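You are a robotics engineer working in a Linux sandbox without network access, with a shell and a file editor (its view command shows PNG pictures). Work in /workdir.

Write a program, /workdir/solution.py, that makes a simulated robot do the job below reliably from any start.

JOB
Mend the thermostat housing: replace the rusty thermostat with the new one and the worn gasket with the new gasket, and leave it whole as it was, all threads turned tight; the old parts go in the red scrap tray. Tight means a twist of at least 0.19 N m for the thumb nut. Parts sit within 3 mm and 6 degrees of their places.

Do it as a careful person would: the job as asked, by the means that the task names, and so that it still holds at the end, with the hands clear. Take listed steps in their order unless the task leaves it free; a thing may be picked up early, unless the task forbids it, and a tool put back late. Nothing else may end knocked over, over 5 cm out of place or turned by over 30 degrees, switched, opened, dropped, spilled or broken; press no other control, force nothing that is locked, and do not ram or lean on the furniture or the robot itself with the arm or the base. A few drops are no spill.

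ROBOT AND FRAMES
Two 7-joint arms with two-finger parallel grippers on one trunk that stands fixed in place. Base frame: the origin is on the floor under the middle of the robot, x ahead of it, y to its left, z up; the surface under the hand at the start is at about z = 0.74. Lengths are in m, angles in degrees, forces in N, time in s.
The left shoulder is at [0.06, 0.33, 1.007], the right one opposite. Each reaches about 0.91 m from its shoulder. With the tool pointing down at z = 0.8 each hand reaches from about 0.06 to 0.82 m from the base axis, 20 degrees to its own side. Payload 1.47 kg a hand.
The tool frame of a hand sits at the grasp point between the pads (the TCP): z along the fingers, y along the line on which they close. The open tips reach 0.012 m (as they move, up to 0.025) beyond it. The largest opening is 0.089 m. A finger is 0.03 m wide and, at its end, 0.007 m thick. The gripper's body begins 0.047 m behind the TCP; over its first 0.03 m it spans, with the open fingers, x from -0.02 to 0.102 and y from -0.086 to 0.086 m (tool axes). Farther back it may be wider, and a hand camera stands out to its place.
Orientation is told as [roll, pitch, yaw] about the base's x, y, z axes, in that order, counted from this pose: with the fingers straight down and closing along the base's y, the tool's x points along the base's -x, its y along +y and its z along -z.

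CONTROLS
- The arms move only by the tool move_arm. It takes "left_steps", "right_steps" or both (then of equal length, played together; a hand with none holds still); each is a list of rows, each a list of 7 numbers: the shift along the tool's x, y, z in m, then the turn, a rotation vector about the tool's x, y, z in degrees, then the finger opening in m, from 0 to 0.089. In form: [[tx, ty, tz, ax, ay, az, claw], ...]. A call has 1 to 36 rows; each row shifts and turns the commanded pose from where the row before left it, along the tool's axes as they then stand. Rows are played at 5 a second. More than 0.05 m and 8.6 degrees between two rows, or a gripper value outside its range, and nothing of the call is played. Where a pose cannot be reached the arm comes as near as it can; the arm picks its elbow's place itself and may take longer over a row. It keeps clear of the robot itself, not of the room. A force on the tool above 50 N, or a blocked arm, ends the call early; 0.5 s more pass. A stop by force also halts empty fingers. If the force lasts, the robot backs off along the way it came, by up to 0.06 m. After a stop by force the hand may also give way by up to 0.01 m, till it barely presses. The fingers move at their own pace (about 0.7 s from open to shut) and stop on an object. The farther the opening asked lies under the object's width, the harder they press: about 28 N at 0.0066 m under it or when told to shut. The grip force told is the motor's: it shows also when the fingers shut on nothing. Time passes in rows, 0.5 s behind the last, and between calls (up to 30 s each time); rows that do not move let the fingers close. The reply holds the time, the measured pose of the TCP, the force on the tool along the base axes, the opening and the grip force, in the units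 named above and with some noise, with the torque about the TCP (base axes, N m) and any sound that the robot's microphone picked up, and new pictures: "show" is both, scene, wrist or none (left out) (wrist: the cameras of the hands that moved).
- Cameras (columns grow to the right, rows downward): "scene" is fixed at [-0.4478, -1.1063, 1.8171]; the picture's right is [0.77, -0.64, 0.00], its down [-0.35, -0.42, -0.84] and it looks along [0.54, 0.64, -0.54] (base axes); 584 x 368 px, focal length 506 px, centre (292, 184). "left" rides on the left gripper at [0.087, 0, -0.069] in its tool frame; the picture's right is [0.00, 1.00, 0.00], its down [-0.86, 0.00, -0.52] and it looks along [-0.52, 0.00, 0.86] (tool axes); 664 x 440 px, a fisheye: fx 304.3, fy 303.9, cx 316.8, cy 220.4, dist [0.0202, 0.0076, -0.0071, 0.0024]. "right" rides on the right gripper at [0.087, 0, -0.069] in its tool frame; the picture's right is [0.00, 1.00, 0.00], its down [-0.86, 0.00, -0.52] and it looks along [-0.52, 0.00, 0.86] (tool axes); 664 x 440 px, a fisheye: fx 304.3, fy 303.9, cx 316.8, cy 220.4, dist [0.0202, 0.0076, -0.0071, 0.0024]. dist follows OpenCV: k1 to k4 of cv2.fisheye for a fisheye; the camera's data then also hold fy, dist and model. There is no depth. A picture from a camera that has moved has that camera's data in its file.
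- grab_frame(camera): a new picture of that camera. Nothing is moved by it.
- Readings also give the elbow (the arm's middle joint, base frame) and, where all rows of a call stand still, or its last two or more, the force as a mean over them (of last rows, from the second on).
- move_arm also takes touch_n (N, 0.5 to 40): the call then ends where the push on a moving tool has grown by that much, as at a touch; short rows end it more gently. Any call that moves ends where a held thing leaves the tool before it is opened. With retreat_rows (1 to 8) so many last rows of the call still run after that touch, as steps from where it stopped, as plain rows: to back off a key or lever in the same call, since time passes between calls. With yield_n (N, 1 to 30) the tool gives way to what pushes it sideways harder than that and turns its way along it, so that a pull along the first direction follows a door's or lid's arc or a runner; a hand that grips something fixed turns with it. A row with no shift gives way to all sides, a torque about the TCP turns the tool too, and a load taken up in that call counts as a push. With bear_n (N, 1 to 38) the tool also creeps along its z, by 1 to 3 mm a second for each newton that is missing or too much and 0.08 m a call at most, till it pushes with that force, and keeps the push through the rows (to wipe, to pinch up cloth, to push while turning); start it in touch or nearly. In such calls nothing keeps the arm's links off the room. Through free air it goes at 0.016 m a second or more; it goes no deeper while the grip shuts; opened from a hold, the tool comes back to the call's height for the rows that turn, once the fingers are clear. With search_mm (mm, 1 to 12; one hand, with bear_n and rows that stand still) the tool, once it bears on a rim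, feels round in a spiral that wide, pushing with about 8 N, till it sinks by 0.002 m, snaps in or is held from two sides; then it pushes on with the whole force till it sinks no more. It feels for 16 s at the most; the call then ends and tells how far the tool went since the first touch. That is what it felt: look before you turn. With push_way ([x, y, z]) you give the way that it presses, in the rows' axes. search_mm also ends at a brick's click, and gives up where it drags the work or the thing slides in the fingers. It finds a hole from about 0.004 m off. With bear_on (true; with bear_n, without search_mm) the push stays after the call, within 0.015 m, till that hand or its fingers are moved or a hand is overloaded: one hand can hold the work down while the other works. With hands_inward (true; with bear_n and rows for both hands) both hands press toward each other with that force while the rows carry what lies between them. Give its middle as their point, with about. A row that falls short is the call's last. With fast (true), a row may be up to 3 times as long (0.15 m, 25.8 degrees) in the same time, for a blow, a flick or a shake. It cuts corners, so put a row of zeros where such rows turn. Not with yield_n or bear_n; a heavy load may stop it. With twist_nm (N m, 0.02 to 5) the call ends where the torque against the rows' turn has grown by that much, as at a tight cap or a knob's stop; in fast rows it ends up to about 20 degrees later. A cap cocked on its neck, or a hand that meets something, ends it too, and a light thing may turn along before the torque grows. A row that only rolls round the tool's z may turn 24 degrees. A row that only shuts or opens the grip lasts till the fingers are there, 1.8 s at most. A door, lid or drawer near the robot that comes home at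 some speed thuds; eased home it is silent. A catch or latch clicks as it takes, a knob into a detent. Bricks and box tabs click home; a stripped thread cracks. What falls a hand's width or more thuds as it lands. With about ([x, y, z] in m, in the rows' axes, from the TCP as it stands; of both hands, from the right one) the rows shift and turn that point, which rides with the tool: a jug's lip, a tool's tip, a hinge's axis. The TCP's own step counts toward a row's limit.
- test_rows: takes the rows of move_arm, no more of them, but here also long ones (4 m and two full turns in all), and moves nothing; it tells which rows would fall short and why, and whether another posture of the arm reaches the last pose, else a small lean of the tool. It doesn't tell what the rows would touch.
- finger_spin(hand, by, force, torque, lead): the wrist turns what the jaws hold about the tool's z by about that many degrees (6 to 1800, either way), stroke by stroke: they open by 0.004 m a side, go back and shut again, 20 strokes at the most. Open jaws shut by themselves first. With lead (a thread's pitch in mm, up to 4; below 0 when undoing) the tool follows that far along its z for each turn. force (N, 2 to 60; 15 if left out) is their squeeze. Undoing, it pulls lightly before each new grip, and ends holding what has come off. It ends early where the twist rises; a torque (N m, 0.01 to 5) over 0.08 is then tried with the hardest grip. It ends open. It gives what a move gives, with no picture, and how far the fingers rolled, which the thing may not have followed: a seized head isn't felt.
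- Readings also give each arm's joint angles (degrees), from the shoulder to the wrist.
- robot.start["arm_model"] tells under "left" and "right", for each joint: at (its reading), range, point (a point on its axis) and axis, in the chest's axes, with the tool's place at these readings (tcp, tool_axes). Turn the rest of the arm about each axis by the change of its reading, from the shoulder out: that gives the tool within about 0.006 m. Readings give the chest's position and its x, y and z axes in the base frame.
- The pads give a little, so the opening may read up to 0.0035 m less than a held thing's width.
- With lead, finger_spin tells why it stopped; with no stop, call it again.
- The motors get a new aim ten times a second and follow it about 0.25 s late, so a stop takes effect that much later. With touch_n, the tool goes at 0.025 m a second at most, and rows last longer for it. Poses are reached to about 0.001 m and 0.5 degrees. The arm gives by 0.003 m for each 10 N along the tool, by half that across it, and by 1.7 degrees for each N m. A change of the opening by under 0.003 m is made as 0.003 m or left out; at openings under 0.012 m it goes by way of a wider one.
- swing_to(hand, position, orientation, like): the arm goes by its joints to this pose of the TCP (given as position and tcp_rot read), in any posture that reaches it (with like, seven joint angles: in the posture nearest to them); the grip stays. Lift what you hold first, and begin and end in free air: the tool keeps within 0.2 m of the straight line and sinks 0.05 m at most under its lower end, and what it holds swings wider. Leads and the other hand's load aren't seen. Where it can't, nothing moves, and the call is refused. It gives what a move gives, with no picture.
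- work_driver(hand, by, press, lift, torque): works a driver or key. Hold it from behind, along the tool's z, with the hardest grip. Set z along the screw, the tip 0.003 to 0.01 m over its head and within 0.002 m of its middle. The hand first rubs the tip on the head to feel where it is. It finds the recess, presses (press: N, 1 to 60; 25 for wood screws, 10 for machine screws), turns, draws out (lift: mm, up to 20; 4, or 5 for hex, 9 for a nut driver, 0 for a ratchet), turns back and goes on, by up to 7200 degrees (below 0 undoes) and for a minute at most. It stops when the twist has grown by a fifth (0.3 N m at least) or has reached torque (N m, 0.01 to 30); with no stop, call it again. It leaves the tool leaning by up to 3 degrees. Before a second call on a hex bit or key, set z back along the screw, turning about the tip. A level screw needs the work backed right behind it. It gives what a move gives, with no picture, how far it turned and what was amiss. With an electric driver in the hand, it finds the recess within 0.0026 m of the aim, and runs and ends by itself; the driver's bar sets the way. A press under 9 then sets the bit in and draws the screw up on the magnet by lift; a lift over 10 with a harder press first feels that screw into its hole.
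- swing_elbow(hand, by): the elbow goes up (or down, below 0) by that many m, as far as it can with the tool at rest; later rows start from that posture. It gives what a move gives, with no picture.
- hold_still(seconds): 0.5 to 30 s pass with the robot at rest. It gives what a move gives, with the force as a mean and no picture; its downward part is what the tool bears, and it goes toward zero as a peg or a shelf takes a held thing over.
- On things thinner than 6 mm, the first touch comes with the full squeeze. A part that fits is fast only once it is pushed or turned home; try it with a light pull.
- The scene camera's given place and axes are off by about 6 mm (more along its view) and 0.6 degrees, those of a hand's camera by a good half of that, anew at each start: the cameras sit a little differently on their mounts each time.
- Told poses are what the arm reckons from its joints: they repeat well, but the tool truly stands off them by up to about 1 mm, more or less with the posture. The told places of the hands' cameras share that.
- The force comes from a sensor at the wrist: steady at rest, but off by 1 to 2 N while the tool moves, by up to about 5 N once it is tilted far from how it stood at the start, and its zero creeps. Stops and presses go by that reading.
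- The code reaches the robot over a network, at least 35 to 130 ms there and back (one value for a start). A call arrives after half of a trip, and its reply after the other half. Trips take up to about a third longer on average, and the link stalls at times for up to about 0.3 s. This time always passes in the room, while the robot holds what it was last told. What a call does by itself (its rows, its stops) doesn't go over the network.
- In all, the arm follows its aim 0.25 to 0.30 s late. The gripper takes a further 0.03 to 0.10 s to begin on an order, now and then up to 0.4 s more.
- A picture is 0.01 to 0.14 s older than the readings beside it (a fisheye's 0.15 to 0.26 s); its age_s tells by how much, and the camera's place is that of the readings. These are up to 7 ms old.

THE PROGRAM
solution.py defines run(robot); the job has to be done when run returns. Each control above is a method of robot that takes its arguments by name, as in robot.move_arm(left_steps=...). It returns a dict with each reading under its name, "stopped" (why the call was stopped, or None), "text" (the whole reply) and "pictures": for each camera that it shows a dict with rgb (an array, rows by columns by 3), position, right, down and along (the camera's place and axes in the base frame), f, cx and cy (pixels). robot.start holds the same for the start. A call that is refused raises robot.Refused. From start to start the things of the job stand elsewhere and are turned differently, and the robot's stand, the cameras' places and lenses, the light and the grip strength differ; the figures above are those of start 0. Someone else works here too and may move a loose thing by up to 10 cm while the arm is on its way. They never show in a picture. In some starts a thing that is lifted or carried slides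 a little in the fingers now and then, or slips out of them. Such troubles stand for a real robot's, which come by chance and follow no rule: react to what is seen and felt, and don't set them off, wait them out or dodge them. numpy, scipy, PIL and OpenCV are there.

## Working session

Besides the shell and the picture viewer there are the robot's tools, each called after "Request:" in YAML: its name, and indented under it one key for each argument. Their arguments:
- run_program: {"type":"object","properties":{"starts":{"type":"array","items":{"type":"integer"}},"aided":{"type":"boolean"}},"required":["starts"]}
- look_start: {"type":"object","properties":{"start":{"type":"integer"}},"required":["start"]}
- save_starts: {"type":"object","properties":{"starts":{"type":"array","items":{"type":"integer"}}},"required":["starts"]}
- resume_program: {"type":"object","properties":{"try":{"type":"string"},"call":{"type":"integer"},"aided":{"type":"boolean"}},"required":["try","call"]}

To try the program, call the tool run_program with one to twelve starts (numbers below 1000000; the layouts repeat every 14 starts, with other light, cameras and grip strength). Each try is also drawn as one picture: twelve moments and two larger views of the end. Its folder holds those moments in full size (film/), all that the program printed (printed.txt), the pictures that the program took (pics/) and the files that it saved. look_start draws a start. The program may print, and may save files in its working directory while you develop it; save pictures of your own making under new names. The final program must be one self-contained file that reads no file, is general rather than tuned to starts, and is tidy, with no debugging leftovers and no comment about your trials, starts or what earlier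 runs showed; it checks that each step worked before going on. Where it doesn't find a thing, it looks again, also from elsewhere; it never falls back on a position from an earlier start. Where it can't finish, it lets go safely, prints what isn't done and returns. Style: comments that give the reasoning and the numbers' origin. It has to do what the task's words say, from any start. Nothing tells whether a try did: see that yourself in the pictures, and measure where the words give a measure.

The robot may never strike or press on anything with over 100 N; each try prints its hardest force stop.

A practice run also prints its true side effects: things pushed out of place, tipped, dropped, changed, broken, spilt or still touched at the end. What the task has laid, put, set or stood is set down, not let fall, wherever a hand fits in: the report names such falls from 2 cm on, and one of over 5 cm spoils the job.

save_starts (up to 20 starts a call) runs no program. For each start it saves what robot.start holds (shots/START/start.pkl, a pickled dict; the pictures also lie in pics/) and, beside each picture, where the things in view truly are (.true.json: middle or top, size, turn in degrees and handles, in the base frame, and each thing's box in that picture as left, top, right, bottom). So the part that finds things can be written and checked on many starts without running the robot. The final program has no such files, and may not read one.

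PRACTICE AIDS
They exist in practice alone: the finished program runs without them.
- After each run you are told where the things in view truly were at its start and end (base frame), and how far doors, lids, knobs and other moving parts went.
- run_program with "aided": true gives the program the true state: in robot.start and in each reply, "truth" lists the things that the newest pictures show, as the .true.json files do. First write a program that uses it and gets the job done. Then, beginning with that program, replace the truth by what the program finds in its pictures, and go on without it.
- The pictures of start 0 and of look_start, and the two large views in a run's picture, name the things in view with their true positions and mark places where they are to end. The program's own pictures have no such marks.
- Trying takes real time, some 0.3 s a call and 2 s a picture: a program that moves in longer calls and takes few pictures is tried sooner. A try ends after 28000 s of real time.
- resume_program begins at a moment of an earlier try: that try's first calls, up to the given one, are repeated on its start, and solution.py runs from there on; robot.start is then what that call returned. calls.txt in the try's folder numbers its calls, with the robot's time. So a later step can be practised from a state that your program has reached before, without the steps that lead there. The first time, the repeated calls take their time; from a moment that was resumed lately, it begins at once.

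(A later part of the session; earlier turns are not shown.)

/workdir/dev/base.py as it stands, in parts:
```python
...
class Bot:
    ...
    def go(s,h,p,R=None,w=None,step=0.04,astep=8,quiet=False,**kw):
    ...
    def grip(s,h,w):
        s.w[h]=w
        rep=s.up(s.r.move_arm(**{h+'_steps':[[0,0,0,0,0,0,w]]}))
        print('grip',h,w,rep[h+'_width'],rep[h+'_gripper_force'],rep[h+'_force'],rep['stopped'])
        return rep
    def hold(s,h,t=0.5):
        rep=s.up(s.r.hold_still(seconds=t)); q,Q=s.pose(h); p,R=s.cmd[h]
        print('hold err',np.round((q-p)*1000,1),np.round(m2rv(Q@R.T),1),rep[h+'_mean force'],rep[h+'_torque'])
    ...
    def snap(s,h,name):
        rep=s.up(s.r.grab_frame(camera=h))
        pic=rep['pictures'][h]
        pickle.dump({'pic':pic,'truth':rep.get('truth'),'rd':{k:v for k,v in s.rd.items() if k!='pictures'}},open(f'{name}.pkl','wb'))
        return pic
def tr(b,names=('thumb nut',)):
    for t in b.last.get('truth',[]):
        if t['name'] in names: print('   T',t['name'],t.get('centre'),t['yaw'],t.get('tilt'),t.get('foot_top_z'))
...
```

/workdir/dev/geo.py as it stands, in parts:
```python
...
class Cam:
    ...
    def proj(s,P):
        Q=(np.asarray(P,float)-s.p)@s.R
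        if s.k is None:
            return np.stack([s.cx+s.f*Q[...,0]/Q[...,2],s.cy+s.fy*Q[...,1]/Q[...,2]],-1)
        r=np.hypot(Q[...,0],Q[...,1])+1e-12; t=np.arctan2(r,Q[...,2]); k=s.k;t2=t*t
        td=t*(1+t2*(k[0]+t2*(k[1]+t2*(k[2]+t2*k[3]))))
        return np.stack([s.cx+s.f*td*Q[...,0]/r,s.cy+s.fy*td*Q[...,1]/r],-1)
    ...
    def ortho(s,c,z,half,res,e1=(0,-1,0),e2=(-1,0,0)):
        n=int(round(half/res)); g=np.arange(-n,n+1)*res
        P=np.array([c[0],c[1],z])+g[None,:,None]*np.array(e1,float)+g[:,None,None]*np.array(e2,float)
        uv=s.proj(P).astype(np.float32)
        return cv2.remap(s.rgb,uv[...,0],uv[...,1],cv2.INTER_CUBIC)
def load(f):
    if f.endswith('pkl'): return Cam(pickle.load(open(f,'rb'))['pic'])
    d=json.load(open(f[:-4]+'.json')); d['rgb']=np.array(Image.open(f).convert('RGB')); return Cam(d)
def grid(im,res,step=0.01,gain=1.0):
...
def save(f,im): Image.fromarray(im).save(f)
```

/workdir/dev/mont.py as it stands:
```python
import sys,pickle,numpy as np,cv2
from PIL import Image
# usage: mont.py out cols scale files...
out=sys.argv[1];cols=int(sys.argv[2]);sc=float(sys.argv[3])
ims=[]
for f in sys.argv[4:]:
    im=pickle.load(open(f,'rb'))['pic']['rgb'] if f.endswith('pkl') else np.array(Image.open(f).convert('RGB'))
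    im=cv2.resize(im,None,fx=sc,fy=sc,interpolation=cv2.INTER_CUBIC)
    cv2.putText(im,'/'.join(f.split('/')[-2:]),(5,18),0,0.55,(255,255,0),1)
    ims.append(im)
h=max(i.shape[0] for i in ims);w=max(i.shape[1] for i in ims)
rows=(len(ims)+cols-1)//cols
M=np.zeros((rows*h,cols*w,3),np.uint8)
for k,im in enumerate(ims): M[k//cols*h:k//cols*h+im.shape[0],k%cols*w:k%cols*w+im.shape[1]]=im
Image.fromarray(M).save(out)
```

```bash
cd /workdir/runs/006_start0; cut -c1-420 printed.txt
```

```text
elbow [105.5, 40.6, -101.8, 123.3, 42.0, 72.2, 174.7] [0.0612, 0.1399, 1.236] [0.4796, 0.201, 0.9397] None 229.5
go left [0.55 0.1  0.97] [ 0.  0. 90.] err [ 0.1 -1.2 -1.8] [-0.1  0.5 -0.4] F [-0.2, -0.2, -0.2] w 0.0395  J [62.9, 18.5, -43.5, 98.7, 13.8, 68.6, -74.6] wr [  0.51  115.145] 237.3
hold err [ 0.3 -0.7 -1.7] [-0.1  0.4 -0.2] [-0.11, 0.03, 0.13] [0.0, 0.01, 0.01]
hold err [ 0.3 -0.7 -1.7] [-0.1  0.4 -0.2] [-0.09, -0.02, 0.11] [0.01, -0.01, 0.01]
go left [0.55 0.1  0.97] [ 0.  0. 90.] err [-0.1 -0.7  0.5] [-0.  -0.3 -0.2] F [0.0, 0.0, 0.1] w 0.0395  J [63.5, 17.7, -43.7, 99.4, 13.0, 67.9, -74.0] wr [  0.51  115.145] 240.2
go left [0.55 0.1  0.97] [ 0.  0. 90.] err [ 0.2  0.8 -0.8] [-0.1  0.5  0.3] F [-0.4, 0.1, 0.1] w 0.0395  J [62.9, 18.3, -43.6, 98.9, 13.7, 68.7, -74.0] wr [  0.51  115.145] 241.0
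go left [0.55 0.1  0.97] [ 0.  0. 90.] err [-0.3 -0.2  0.8] [-0.  -0.3 -0.2] F [-0.1, 0.0, 0.4] w 0.0395  J [63.4, 17.6, -43.6, 99.5, 12.9, 67.8, -74.0] wr [  0.51  115.145] 241.8
hold err [-0.2 -0.2  0.5] [-0.  -0.3 -0.2] [0.04, -0.16, 0.24] [0.02, 0.04, 0.0]
elbow [40.3, 13.8, -16.9, 99.7, 4.2, 66.8, -67.9] [0.1599, 0.2649, 1.279] [0.5498, 0.0999, 0.9708] None 244.1
go left [0.645 0.066 0.94 ] [ 0.  0. 90.] err [-0.2  0.4  0.2] [-0.  -0.1 -0.2] F [0.0, -0.1, -0.1] w 0.0395  J [34.0, 36.8, -14.7, 70.8, 9.1, 73.4, -70.7] wr [  0.594 114.289] 245.4
hold err [ 0.6 -0.4  0.9] [-0.  -0.3 -0.2] [-0.25, -0.13, 0.1] [0.0, -0.03, 0.01]
go left [0.645 0.066 0.94 ] [ 0.  0. 90.] err [-0.3  0.4 -0.1] [-0.  -0.2 -0.2] F [-0.4, -0.3, 0.1] w 0.0395  J [34.0, 36.7, -14.7, 71.2, 9.1, 73.0, -70.7] wr [  0.594 114.289] 247.3
go left [0.645 0.066 0.94 ] [ 0.  0. 90.] err [-0.8 -0.5 -0.1] [0.3 0.1 0.3] F [-0.3, 0.1, -0.1] w 0.0395  J [34.1, 37.1, -14.8, 70.3, 9.0, 73.9, -70.0] wr [  0.594 114.289] 248.1
go left [0.645 0.066 0.94 ] [ 0.  0. 90.] err [ 0.8 -0.4  0.6] [-0.4  0.  -0.1] F [-0.4, -0.5, 0.2] w 0.0395  J [33.7, 37.1, -14.5, 70.4, 9.4, 73.5, -70.8] wr [  0.594 114.289] 248.8
go left [0.645 0.066 0.864] [ 0.  0. 90.] err [ 0.9 -0.2  0.3] [-0.4  0.1 -0.2] F [-0.2, -0.2, 0.0] w 0.0395  J [33.4, 40.1, -13.1, 77.9, 9.8, 63.0, -71.4] wr [  0.575 114.289] 252.5
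hold err [ 0.9 -0.1  0.5] [-0.3  0.  -0.2] [-0.15, -0.36, 0.24] [0.04, -0.02, 0.01]
go left [0.645 0.066 0.864] [ 0.  0. 90.] err [ 0.2 -0.5  0.2] [-0.1  0.1  0.1] F [-0.1, -0.3, 0.4] w 0.0395  J [33.6, 40.1, -13.2, 77.9, 9.6, 63.2, -70.9] wr [  0.575 114.289] 254.6
go left [0.645 0.066 0.864] [ 0.  0. 90.] err [-0.8  0.2 -0.1] [-0.   0.1  0.1] F [0.1, -0.1, 0.2] w 0.0395  J [33.6, 39.9, -13.2, 78.3, 9.6, 63.0, -70.9] wr [  0.575 114.289] 255.3
{'stopped': None, 'text': 'left hand would fall short: row 1, 2 (row 1: the arm is stretched; short by 0.218 m and 0.0 degrees; no clear posture reaches the last pose from here)', 'left hand would fall short': 'row 1, 2 (row 1: the arm is stretched; short by 0.218 m and 0.0 degrees; no clear posture reaches the last pose from here)', 'truth': [{'name': 'new thermostat', 'centre': [0.439, -0.057, 0.763], 'size': [0.05
{'stopped': None, 't': 321.1, 'left_position': [0.645, 0.0665, 0.8679], 'left_tcp_rot': [-0.9, 0.4, -19.7], 'left_force': [-0.1, -0.3, 0.1], 'left_mean force': [-0.18, -0.4, 0.12], 'left_torque': [0.04, -0.02, 0.01], 'left_width': 0.0388, 'left_gripper_force': 0.0, 'left_joint angles': [45.8, 43.8, -32.2, 76.6, 24.6, 66.9, 171.3], 'fingers rolled': -970.0, 'strokes': 6}
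   T thumb nut [0.48, 0.199, 0.756] 67.0 0 [0.74, 0.772]
   T thumb nut [0.645, 0.066, 0.837] 160.0 0 [0.821, 0.853]
139.20636415481567
{'stopped': None, 't': 394.6, 'left_position': [0.6455, 0.0662, 0.8712], 'left_tcp_rot': [-0.1, -0.1, -29.9], 'left_force': [-0.2, -0.4, -0.1], 'left_mean force': [-0.19, -0.33, 0.12], 'left_torque': [0.06, -0.03, 0.0], 'left_width': 0.0388, 'left_gripper_force': 0.1, 'left_joint angles': [41.2, 41.3, -24.4, 77.3, 17.7, 64.9, 164.8], 'fingers rolled': -890.0, 'strokes': 6}
   T thumb nut [0.48, 0.199, 0.756] 67.0 0 [0.74, 0.772]
   T thumb nut [0.645, 0.066, 0.84] -31.0 0 [0.824, 0.856]
221.29769563674927
{'stopped': 'it has come off its thread and is still held', 't': 450.0, 'left_position': [0.6448, 0.0652, 0.8778], 'left_tcp_rot': [-0.3, -0.1, -30.2], 'left_force': [-0.2, -0.4, -0.4], 'left_torque': [0.05, -0.04, 0.0], 'left_width': 0.0255, 'left_gripper_force': 28.3, 'left_joint angles': [40.3, 40.7, -23.2, 76.9, 16.7, 65.6, 165.0], 'fingers rolled': -540.0, 'strokes': 6}
   T thumb nut [0.48, 0.199, 0.756] 67.0 0 [0.74, 0.772]
   T thumb nut [0.644, 0.066, 0.846] 74.0 0 [0.83, 0.862]
286.8998792171478
go left [0.6448 0.0652 0.9378] [ -0.3  -0.1 -30.2] err [-0.1  0.6 -0.5] [ 0.1 -0.1  0.1] F [-0.2, -0.5, -0.8] w 0.0255  J [39.8, 38.3, -24.0, 70.9, 15.4, 73.8, 166.1] wr [  0.593 354.128] 451.0
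   T thumb nut [0.48, 0.199, 0.756] 67.0 0 [0.74, 0.772]
   T thumb nut [0.645, 0.066, 0.906] 74.0 0 [0.89, 0.922]
go left [0.48 0.12 0.94] [ 0.  0. 90.] err [ 0.  -0.5  0.5] [ 0.2 -0.2  0.4] F [0.2, -0.2, -0.6] w 0.0255  J [23.0, 1.6, 3.8, 119.6, -0.5, 58.8, -62.6] wr [  0.433 116.565] 457.7
go left [0.48  0.12  0.797] [ 0.  0. 90.] err [ 0.  -0.2  0.9] [ 0.2 -0.2  0.5] F [-0.3, -0.3, -0.6] w 0.0255  J [22.7, 15.5, 4.0, 128.4, -2.3, 36.0, -61.1] wr [  0.395 116.565] 459.1
   T thumb nut [0.48, 0.199, 0.756] 67.0 0 [0.74, 0.772]
   T thumb nut [0.48, 0.12, 0.766] -165.0 0 [0.75, 0.782]
go left [0.48 0.12 0.78] [ 0.  0. 90.] err [ 0.3 -0.7  7.3] [ 0.2 -0.2  0.5] F [-0.2, -0.4, 0.3] w 0.0255 stopped in row 15 (left hand): the force on the tool changed by as muc J [22.7, 17.0, 4.0, 128.4, -2.6, 34.6, -60.9] wr [  0.394 116.565] 462.6
   T thumb nut [0.48, 0.199, 0.756] 67.0 0 [0.74, 0.772]
   T thumb nut [0.48, 0.119, 0.756] -165.0 0 [0.74, 0.772]
grip left 0.04 0.0395 0.0 [-0.2, -0.5, 0.1] None
go left [0.48 0.12 0.95] [ 0.  0. 90.] err [ 0.   0.7 -0.1] [-0.1  0.1 -0.1] F [0.0, -0.3, -0.2] w 0.0395  J [21.2, 1.0, 5.3, 118.7, 0.1, 60.4, -63.7] wr [  0.437 116.565] 465.1
   T thumb nut [0.48, 0.199, 0.756] 67.0 0 [0.74, 0.772]
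   T thumb nut [0.48, 0.119, 0.756] -165.0 0 [0.74, 0.772]
elbow [21.2, 1.1, 5.2, 118.6, 0.1, 60.4, -63.7] [0.1118, 0.3051, 1.2991] [0.4805, 0.1205, 0.95] None 466.1
go left [0.645 0.12  0.95 ] [0. 0. 0.] err [ 0.7  0.2 -0.8] [-0.2  0.3 -0.1] F [-0.1, -0.3, 0.3] w 0.0595  J [11.2, 31.9, 11.9, 76.7, -6.3, 72.3, -156.8] wr [ 0.578 19.747] 469.1
go left [0.645 0.12  0.95 ] [0. 0. 0.] err [-0.2 -0.6  0.2] [ 0.3 -0.1  0. ] F [-0.2, -0.4, 0.0] w 0.0595  J [11.5, 31.6, 11.7, 77.1, -6.7, 72.0, -156.3] wr [ 0.578 19.747] 469.9
go left [0.648 0.12  0.873] [0. 0. 0.] err [-0.4 -0.5  0.2] [0.3 0.  0. ] F [-0.2, -0.2, 0.3] w 0.0595  J [11.0, 35.5, 11.7, 83.7, -8.0, 61.7, -155.6] wr [ 0.56  19.654] 473.6
grip left 0.02 0.0339 27.8 [-0.4, 0.1, 0.7] None
   T water outlet [0.65, 0.12, 0.855] -90.0 0 [0.808, 0.903]
   T worn gasket [0.645, 0.12, 0.81] -90.0 0 [0.804, 0.816]
hold err [-0.4 -0.5  0.4] [0.3 0.  0. ] [-0.28, -0.18, 0.81] [0.07, -0.03, 0.03]
go left [0.648 0.12  0.89 ] [0. 0. 0.] err [-0.3 -0.2 -0.1] [0.3 0.  0. ] F [-1.0, -0.6, -2.0] w 0.0339  J [12.4, 34.4, 9.8, 82.5, -6.4, 63.8, -156.5] wr [ 0.564 19.654] 478.3
   T water outlet [0.65, 0.12, 0.872] -90.0 0 [0.824, 0.919]
   T worn gasket [0.645, 0.12, 0.81] -90.0 0 [0.804, 0.816]
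go left [0.648 0.12  0.95 ] [0. 0. 0.] err [-0.2 -0.8 -0.2] [ 0.3  0.1 -0. ] F [-0.1, -0.3, -2.5] w 0.0339  J [12.3, 32.3, 10.6, 75.9, -6.1, 72.5, -156.8] wr [ 0.58  19.654] 480.1
   T water outlet [0.651, 0.12, 0.932] -90.0 0 [0.884, 0.979]
   T rusty thermostat [0.645, 0.12, 0.798] -90.0 0 [0.774, 0.821]
   T worn gasket [0.645, 0.12, 0.81] -90.0 0 [0.804, 0.816]
hold err [-0.1 -0.6  0. ] [0.3 0.  0. ] [-0.12, -0.32, -2.13] [0.07, -0.01, 0.01]
go left [0.42 0.27 0.95] [ 0.  0. 30.] err [-0.1  0.4 -0.8] [ 0.1 -0.2 -0.4] F [0.2, -0.4, -2.5] w 0.0339  J [4.0, -19.3, 5.1, 139.4, 1.8, 59.8, -142.5] wr [ 0.346 39.462] 484.8
   T water outlet [0.422, 0.272, 0.932] -60.0 0 [0.884, 0.979]
   T rusty thermostat [0.645, 0.12, 0.798] -90.0 0 [0.774, 0.821]
   T worn gasket [0.645, 0.12, 0.81] -90.0 0 [0.804, 0.816]
go left [0.42  0.27  0.815] [ 0.  0. 30.] err [ 0.4  0.6 -0.1] [ 0.1 -0.2 -0.5] F [0.2, -0.5, -1.7] w 0.0339  J [4.4, -3.7, 5.1, 149.9, 0.3, 33.7, -141.3] wr [ 0.294 39.462] 486.8
go left [0.42 0.27 0.79] [ 0.  0. 30.] err [ 0.5  0.3 15.6] [ 0.1 -0.2 -0.4] F [-0.3, -0.5, -1.3] w 0.0339 stopped in row 12 (left hand): the force on the tool changed by as muc J [4.3, -2.1, 5.1, 150.1, 0.1, 31.9, -141.1] wr [ 0.29  39.462] 489.8
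   T water outlet [0.423, 0.272, 0.788] -60.0 0 [0.74, 0.835]
   T rusty thermostat [0.645, 0.12, 0.798] -90.0 0 [0.774, 0.821]
   T worn gasket [0.645, 0.12, 0.81] -90.0 0 [0.804, 0.816]
grip left 0.06 0.0605 0.1 [-0.3, -0.4, 0.5] None
go left [0.42 0.27 0.95] [ 0.  -0.2 29.6] err [ 0.   0.6 -0.1] [-0.  -0.1 -0. ] F [-0.2, -0.4, 0.3] w 0.0605  J [5.2, -19.4, 3.9, 139.4, 1.4, 59.7, -142.2] wr [ 0.345 39.082] 492.4
elbow [5.2, -19.2, 3.9, 139.2, 1.3, 59.8, -142.2] [0.013, 0.3311, 1.3012] [0.4202, 0.2705, 0.9498] None 493.3
go left [0.645 0.12  0.93 ] [0. 0. 0.] err [ 1.1  1.5 -0.4] [ 0.   0.4 -0.1] F [-0.4, -0.7, 0.5] w 0.0889  J [12.3, 32.4, 10.0, 78.9, -5.6, 69.5, -157.3] wr [ 0.571 19.747] 495.3
[{'name': 'new thermostat', 'centre': [0.439, -0.057, 0.763], 'size': [0.054, 0.054, 0.047], 'yaw': 178.0, 'tilt': 0, 'foot_top_z': [0.74, 0.787]}, {'name': 'new gasket', 'centre': [0.487, -0.345, 0.746], 'size': [0.138, 0.112, 0.012], 'yaw': -150.0, 'tilt': 0, 'foot_top_z': [0.74, 0.752]}, {'name': 'water outlet', 'centre': [0.423, 0.272, 0.787], 'size': [0.138, 0.085, 0.095], 'yaw': -60.0, 'tilt': 0, 'foot_top_z': 
go left [0.645 0.12  0.87 ] [0. 0. 0.] err [ 1.2  1.2 -0.3] [0.  0.3 0. ] F [-0.2, -0.6, 0.3] w 0.0889  J [12.0, 35.3, 10.0, 84.4, -6.5, 61.1, -156.6] wr [ 0.556 19.747] 496.4
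go left [0.69 0.12 0.87] [0. 0. 0.] err [ 0.3  1.1 -0.4] [0.  0.3 0. ] F [-0.1, -0.4, 0.4] w 0.0889  J [12.3, 45.1, 9.6, 68.0, -7.2, 67.7, -158.1] wr [ 0.598 18.435] 497.5
go left [0.645 0.12  0.87 ] [ 0.  0. 90.] err [ 0.6  0.9 -0.5] [-0.1 -0.   0.3] F [-0.2, -0.4, 0.2] w 0.0889  J [24.7, 34.8, -6.6, 85.0, 4.5, 60.4, -72.7] wr [  0.556 109.747] 500.7
go left [0.645 0.12  0.87 ] [  0.   0. 179.] err [ 0.7  1.2 -0.7] [0.1 0.1 0.4] F [-0.5, -0.6, 0.4] w 0.0889  J [35.3, 36.5, -20.8, 84.6, 13.8, 61.6, 11.0] wr [  0.556 198.747] 503.8
go left [0.645 0.12  0.87 ] [  0.   0. -90.] err [ 0.9  1.3 -0.8] [-0.1  0.2  0.4] F [-0.2, -0.5, 0.1] w 0.0889  J [47.8, 41.2, -39.0, 83.7, 27.4, 64.8, 94.4] wr [  0.556 289.747] 506.9
go left [0.645 0.19  0.86 ] [  0. -40. -90.] err [ 0.4  1.  -1. ] [ 0.1  0.2 -0.1] F [0.2, -0.2, 0.8] w 0.0889  J [20.1, 35.4, -24.8, 94.8, 59.7, 69.4, 57.8] wr [  0.511 271.249] 509.4
go left [0.645 0.19  0.92 ] [  0.   0. -90.] err [ 0.5  0.7 -0.4] [0.  0.  0.3] F [0.1, -0.6, 0.4] w 0.0889  J [42.6, 33.2, -38.5, 86.8, 21.7, 67.7, 90.7] wr [  0.549 283.459] 511.2
go left [0.6  0.12 0.92] [0. 0. 0.] err [ 1.4  1.  -0.3] [ 0.  -0.1  0.4] F [-0.1, -0.5, 0.4] w 0.0889  J [17.6, 23.4, 4.2, 94.1, -2.0, 62.5, -157.2] wr [ 0.528 21.251] 519.3
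go left [0.58 0.12 0.84] [  0. -35.   0.] err [0.8 0.9 0. ] [0.1 0.  0.2] F [0.7, -0.5, 0.7] w 0.0889  J [47.0, 18.8, -28.9, 128.5, -60.3, 4.1, -98.6] wr [ 0.367 32.458] 520.9
go left [0.6  0.12 0.92] [0. 0. 0.] err [ 0.7  0.8 -0.1] [ 0.  -0.1  0.1] F [-0.1, -0.4, 0.3] w 0.0889  J [17.3, 23.2, 4.6, 94.3, -2.1, 62.4, -157.4] wr [ 0.528 21.251] 522.8
400.2045753002167
```

```bash
cd /workdir/runs/006_start0; python3 ../../dev/mont.py /tmp/a.png 3 1 o0.pkl o1.pkl o2.pkl o3.pkl o5.pkl i0.pkl i1.pkl i2.pkl i3.pkl i4.pkl i6.pkl i7.pkl; cd ../../dev; python3 -c "
from geo import *
d='../runs/006_start0/'
res=0.0002
c=load(d+'i6.pkl')
def side(c,p0,e1,half=0.08):
    n=int(round(half/res)); g=np.arange(-n,n+1)*res
    P=np.array(p0)+g[None,:,None]*np.array(e1,float)+g[:,None,None]*np.array([0,0,-1.])
    uv=c.proj(P).astype(np.float32)
    return cv2.remap(c.rgb,uv[...,0],uv[...,1],cv2.INTER_CUBIC)
ims=[side(c,(0.645,0.174,0.81),(1,0,0)),side(load(d+'i7.pkl'),(0.645,0.12,0.81),(0,-1,0)),load(d+'i2.pkl').ortho((0.645,0.12),0.808,0.08,res),side(load('../runs/002_start0/t2.pkl'),(0.439,-0.057,0.76),(0,-1,0))]
ims=[grid(i,res,gain=1.5) for i in ims]
save('/tmp/b.png',np.vstack([np.hstack(ims[:2]),np.hstack(ims[2:])]))
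"
```

```text
(no output)
```

View /tmp/a.png

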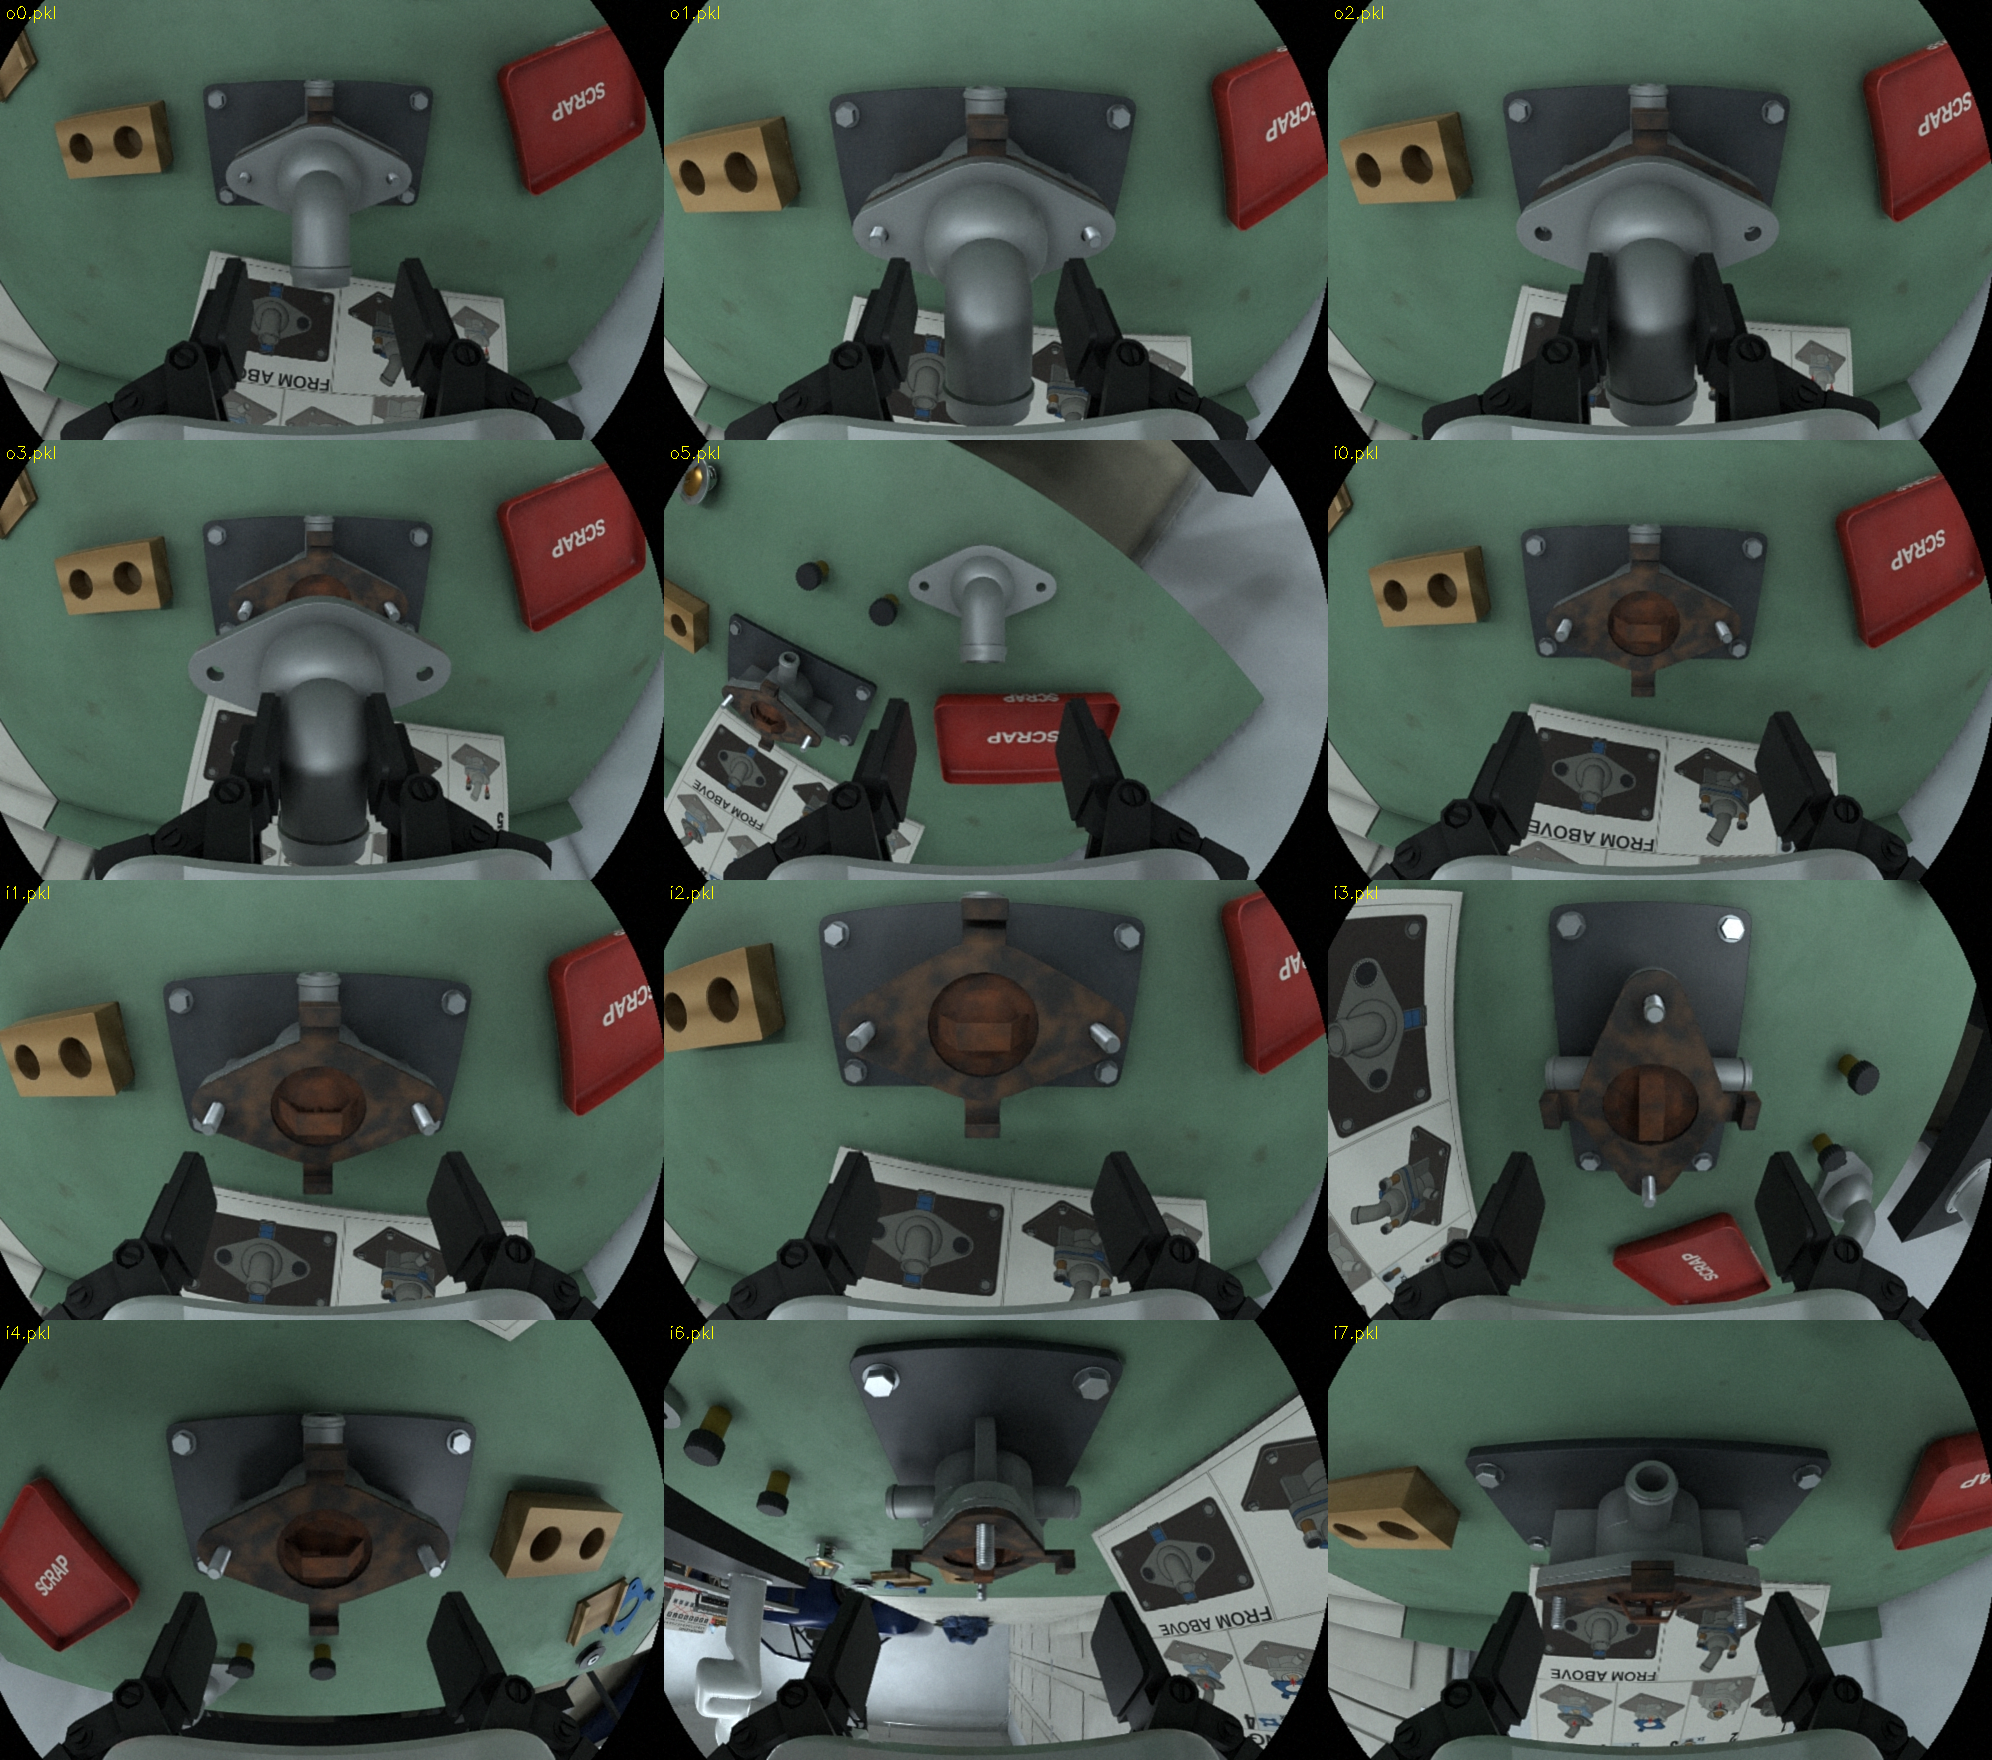

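View /tmp/b.png

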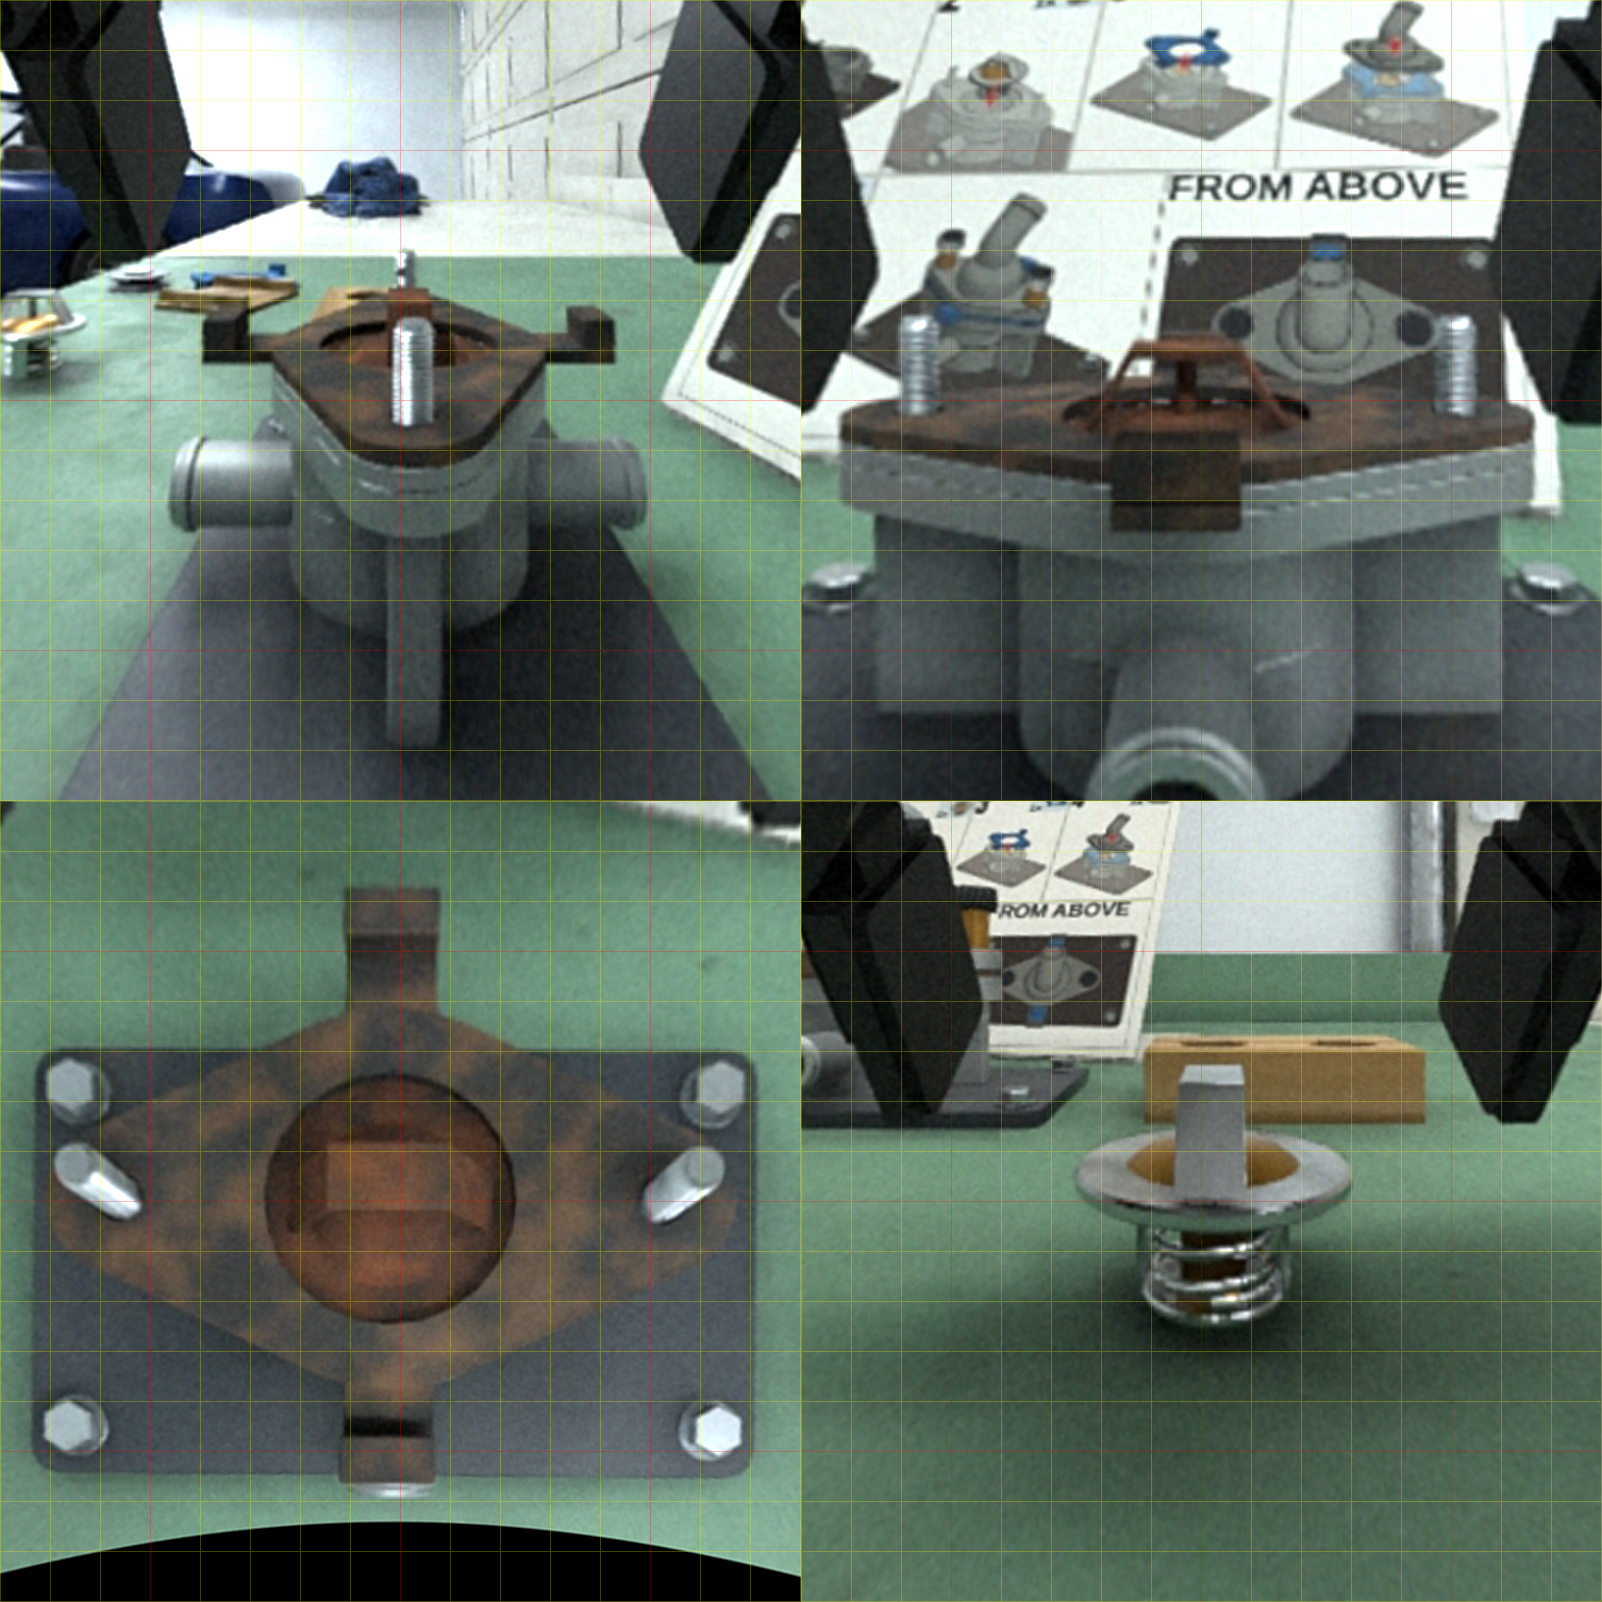

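```bash
cd /workdir; tail -3 runs/006_start0/calls.txt; cat dev/base.py > solution.py; cat >> solution.py <<'EOF'
ALL=('worn gasket','rusty thermostat','new thermostat')
def run(robot):
    b=Bot(robot); t0=time.time()
    h='left'
    b.go(h,[0.591,0.12,0.88],[0,0,180],w=0.034,astep=8); b.snap(h,'g0')
    b.go(h,[0.591,0.12,0.830],touch_n=3); b.snap(h,'g1')
    b.grip(h,0.0); tr(b,ALL); b.hold(h); b.snap(h,'g2')
    b.go(h,[0.591,0.12,0.86],step=0.003); b.snap(h,'g3'); tr(b,ALL); b.hold(h)
    b.go(h,[0.591,0.12,0.90]); b.snap(h,'g4'); tr(b,ALL)
    a=np.radians(30); u=np.array([np.cos(a),np.sin(a),0]); v=np.array([-np.sin(a),np.cos(a),0])
    P=np.array([0.567,0.419,0])-0.047*u+0.03*v
    b.go(h,P+[0,0,0.88],[0,0,210]); b.snap(h,'g5'); tr(b,ALL)
    b.go(h,P+[0,0,0.785]); b.go(h,P+[0,0,0.76],touch_n=2,step=0.002); b.snap(h,'g6'); tr(b,ALL)
    b.grip(h,0.03); b.go(h,P+[0,0,0.88]); b.snap(h,'g7'); tr(b,ALL)
    b.go(h,[0.645,0.12,0.88],[0,0,90],w=0.028); b.snap(h,'t0')
    b.go(h,[0.645,0.12,0.834],touch_n=3); b.snap(h,'t1')
    b.grip(h,0.0); tr(b,ALL); b.hold(h); b.snap(h,'t2')
    b.go(h,[0.645,0.12,0.875],step=0.003); b.snap(h,'t3'); tr(b,ALL); b.hold(h)
    b.go(h,[0.645,0.12,0.91]); b.snap(h,'t4')
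    P=np.array([0.567,0.419,0])-0.07*v+0.03*u
    b.go(h,P+[0,0,0.91]); b.go(h,P+[0,0,0.815]); b.go(h,P+[0,0,0.79],touch_n=2,step=0.002); b.snap(h,'t5'); tr(b,ALL)
    b.grip(h,0.028); b.go(h,P+[0,0,0.9]); b.snap(h,'t6'); tr(b,ALL)
    b.go(h,[0.645,0.12,0.87],[0,0,90],w=0.089); b.snap(h,'e0')
    b.go(h,[0.69,0.12,0.87],[0,0,0]); b.snap(h,'e1')
    b.go(h,[0.62,0.12,0.85],[0,0,0]); b.snap(h,'e2')
    b.go(h,[0.45,0.05,0.95],[0,0,90],w=0.034)
    b.go('right',[0.45,-0.1,0.95],[0,-60,90-360]) if 0 else None
    b.go('right',[0.40,-0.12,1.0],[0,-50,-20+0]) if 0 else None
    print(time.time()-t0)
    b.go(h,[0.439,-0.057,0.85],[0,0,178],w=0.028); b.snap(h,'n0')
    b.go(h,[0.439,-0.057,0.80],touch_n=3); b.snap(h,'n1')
    b.grip(h,0.0); tr(b,ALL); b.hold(h); b.snap(h,'n2')
    b.go(h,[0.439,-0.057,0.90],step=0.01); b.snap(h,'n3'); tr(b,ALL)
    b.go(h,[0.645,0.12,0.90],[0,0,90]); b.snap(h,'n4'); tr(b,ALL)
    b.go(h,[0.645,0.12,0.87]); b.snap(h,'n5')
    b.go(h,[0.645,0.12,0.845],touch_n=3); b.snap(h,'n6'); tr(b,ALL)
    b.go(h,[0.645,0.12,0.825],touch_n=3,step=0.001); b.snap(h,'n7'); tr(b,ALL)
    b.grip(h,0.028); b.snap(h,'n8'); tr(b,ALL)
    b.go(h,[0.645,0.12,0.88]); b.snap(h,'n9'); tr(b,ALL)
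    b.go(h,[0.645,0.12,0.90],w=0.089); print(time.time()-t0)
EOF
```

```text
107 520.9 s move_arm
108 521.0 s grab_frame
109 522.8 s move_arm
```

Request:
resume_program:
  try: "runs/006_start0"
  call: 109
  aided: true

```text
start 0: the program ran to its end; ended at 603 s after 68 calls; force stops 0; side effects: none; picture: runs/007_start0/film.png
truly, at the start (base frame, m): new thermostat middle [0.439, -0.057, 0.763], turned 178.0 degrees; new gasket middle [0.487, -0.345, 0.746], turned -150.0 degrees; water outlet middle [0.65, 0.12, 0.855], turned -90.0 degrees; thumb nut middle [0.645, 0.174, 0.834], turned -90.0 degrees; thumb nut middle [0.645, 0.066, 0.834], turned -90.0 degrees; worn gasket middle [0.645, 0.12, 0.81], turned -90.0 degrees; red scrap tray top [0.567, 0.419, 0.744], turned -60.0 degrees; red scrap tray middle [0.567, 0.419, 0.752], turned -60.0 degrees; ribbed board middle [0.499, -0.25, 0.748], turned -69.0 degrees; drilled block middle [0.625, -0.09, 0.756], turned -90.0 degrees
truly, at the end (base frame, m): new thermostat middle [0.645, 0.119, 0.798], turned 90.0 degrees; new gasket middle [0.487, -0.345, 0.746], turned -150.0 degrees; water outlet middle [0.423, 0.272, 0.787], turned -60.0 degrees; thumb nut middle [0.48, 0.199, 0.756], turned 67.0 degrees; thumb nut middle [0.48, 0.119, 0.756], turned -165.0 degrees; rusty thermostat middle [0.629, 0.373, 0.767], turned -90.0 degrees; worn gasket middle [0.557, 0.449, 0.75], turned -60.0 degrees; red scrap tray top [0.567, 0.419, 0.744], turned -60.0 degrees; drilled block middle [0.625, -0.09, 0.756], turned -90.0 degrees; thermostat leaflet middle [0.91, 0.178, 0.873], turned -103.0 degrees; belt pulley middle [0.393, -0.318, 0.749], turned -71.0 degrees;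 red scrap tray middle [0.567, 0.419, 0.752], turned -60.0 degrees; ribbed board middle [0.499, -0.25, 0.748], turned -69.0 degrees
go left [ 0.439 -0.057  0.9  ] [  0.   0. 178.] err [-0.2  0.  -0.3] [ 0.2  0.2 -0. ] F [0.0, -0.9, -0.3] w 0.0119  J [46.3, 17.5, -0.7, 105.9, 0.3, 57.0, 43.4] wr [  0.486 223.598] 589.5
   T new thermostat [0.44, -0.057, 0.864] 178.0 0 [0.84, 0.888]
   T worn gasket [0.557, 0.449, 0.75] -60.0 0 [0.744, 0.756]
go left [0.645 0.12  0.9  ] [ 0.  0. 90.] err [ 0.2 -0.8 -0.8] [-0.   0.2  0.2] F [-0.3, -1.0, -0.7] w 0.0119  J [15.6, 33.2, 5.5, 82.4, -3.2, 64.7, -68.2] wr [  0.563 109.747] 592.3
   T new thermostat [0.645, 0.119, 0.863] 90.0 1 [0.839, 0.887]
   T rusty thermostat [0.629, 0.373, 0.767] -90.0 0 [0.744, 0.791]
   T worn gasket [0.557, 0.449, 0.75] -60.0 0 [0.744, 0.756]
go left [0.645 0.12  0.87 ] [ 0.  0. 90.] err [ 0.2  0.  -0.4] [-0.1  0.2  0.2] F [0.1, -0.7, -0.4] w 0.0119  J [15.5, 34.8, 5.5, 84.8, -3.5, 60.7, -68.1] wr [  0.556 109.747] 594.0
go left [0.645 0.12  0.845] [ 0.  0. 90.] err [-0.5  0.1 -1.4] [-0.1  0.2  0.2] F [-0.1, -0.5, -0.6] w 0.0119  J [15.5, 36.5, 5.5, 86.6, -3.7, 57.3, -67.9] wr [  0.552 109.747] 596.4
   T new thermostat [0.644, 0.12, 0.808] 90.0 1 [0.784, 0.832]
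   T rusty thermostat [0.629, 0.373, 0.767] -90.0 0 [0.744, 0.791]
   T worn gasket [0.557, 0.449, 0.75] -60.0 0 [0.744, 0.756]
go left [0.645 0.12  0.825] [ 0.  0. 90.] err [ 0.1 -0.1  9.1] [-0.   0.1  0.2] F [-0.4, -0.6, 0.8] w 0.0119 stopped in row 14 (left hand): the force on the tool changed by as muc J [15.5, 37.3, 5.4, 86.9, -3.9, 56.1, -67.8] wr [  0.549 109.747] 599.8
   T new thermostat [0.645, 0.119, 0.798] 90.0 1 [0.774, 0.822]
   T rusty thermostat [0.629, 0.373, 0.767] -90.0 0 [0.744, 0.791]
   T worn gasket [0.557, 0.449, 0.75] -60.0 0 [0.744, 0.756]
grip left 0.028 0.028 0.0 [-0.3, -0.5, 0.7] None
   T new thermostat [0.645, 0.119, 0.798] 90.0 0 [0.774, 0.821]
   T rusty thermostat [0.629, 0.373, 0.767] -90.0 0 [0.744, 0.791]
   T worn gasket [0.557, 0.449, 0.75] -60.0 0 [0.744, 0.756]
go left [0.645 0.12  0.88 ] [ 0.1  0.  90.2] err [-0.9  0.5 -0.3] [0. 0. 0.] F [-0.3, -0.4, 0.3] w 0.028  J [15.2, 33.9, 5.9, 84.6, -3.6, 61.8, -68.0] wr [  0.559 109.94 ] 601.9
   T new thermostat [0.645, 0.119, 0.798] 90.0 0 [0.774, 0.821]
   T rusty thermostat [0.629, 0.373, 0.767] -90.0 0 [0.744, 0.791]
   T worn gasket [0.557, 0.449, 0.75] -60.0 0 [0.744, 0.756]
go left [0.645 0.12  0.9  ] [ 0.1  0.  90.2] err [0.  0.3 0.2] [-0.1 -0.  -0. ] F [-0.4, -0.8, 0.2] w 0.0889  J [15.2, 33.0, 6.0, 82.6, -3.5, 64.6, -68.1] wr [  0.564 109.941] 602.9
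159.95944595336914
```

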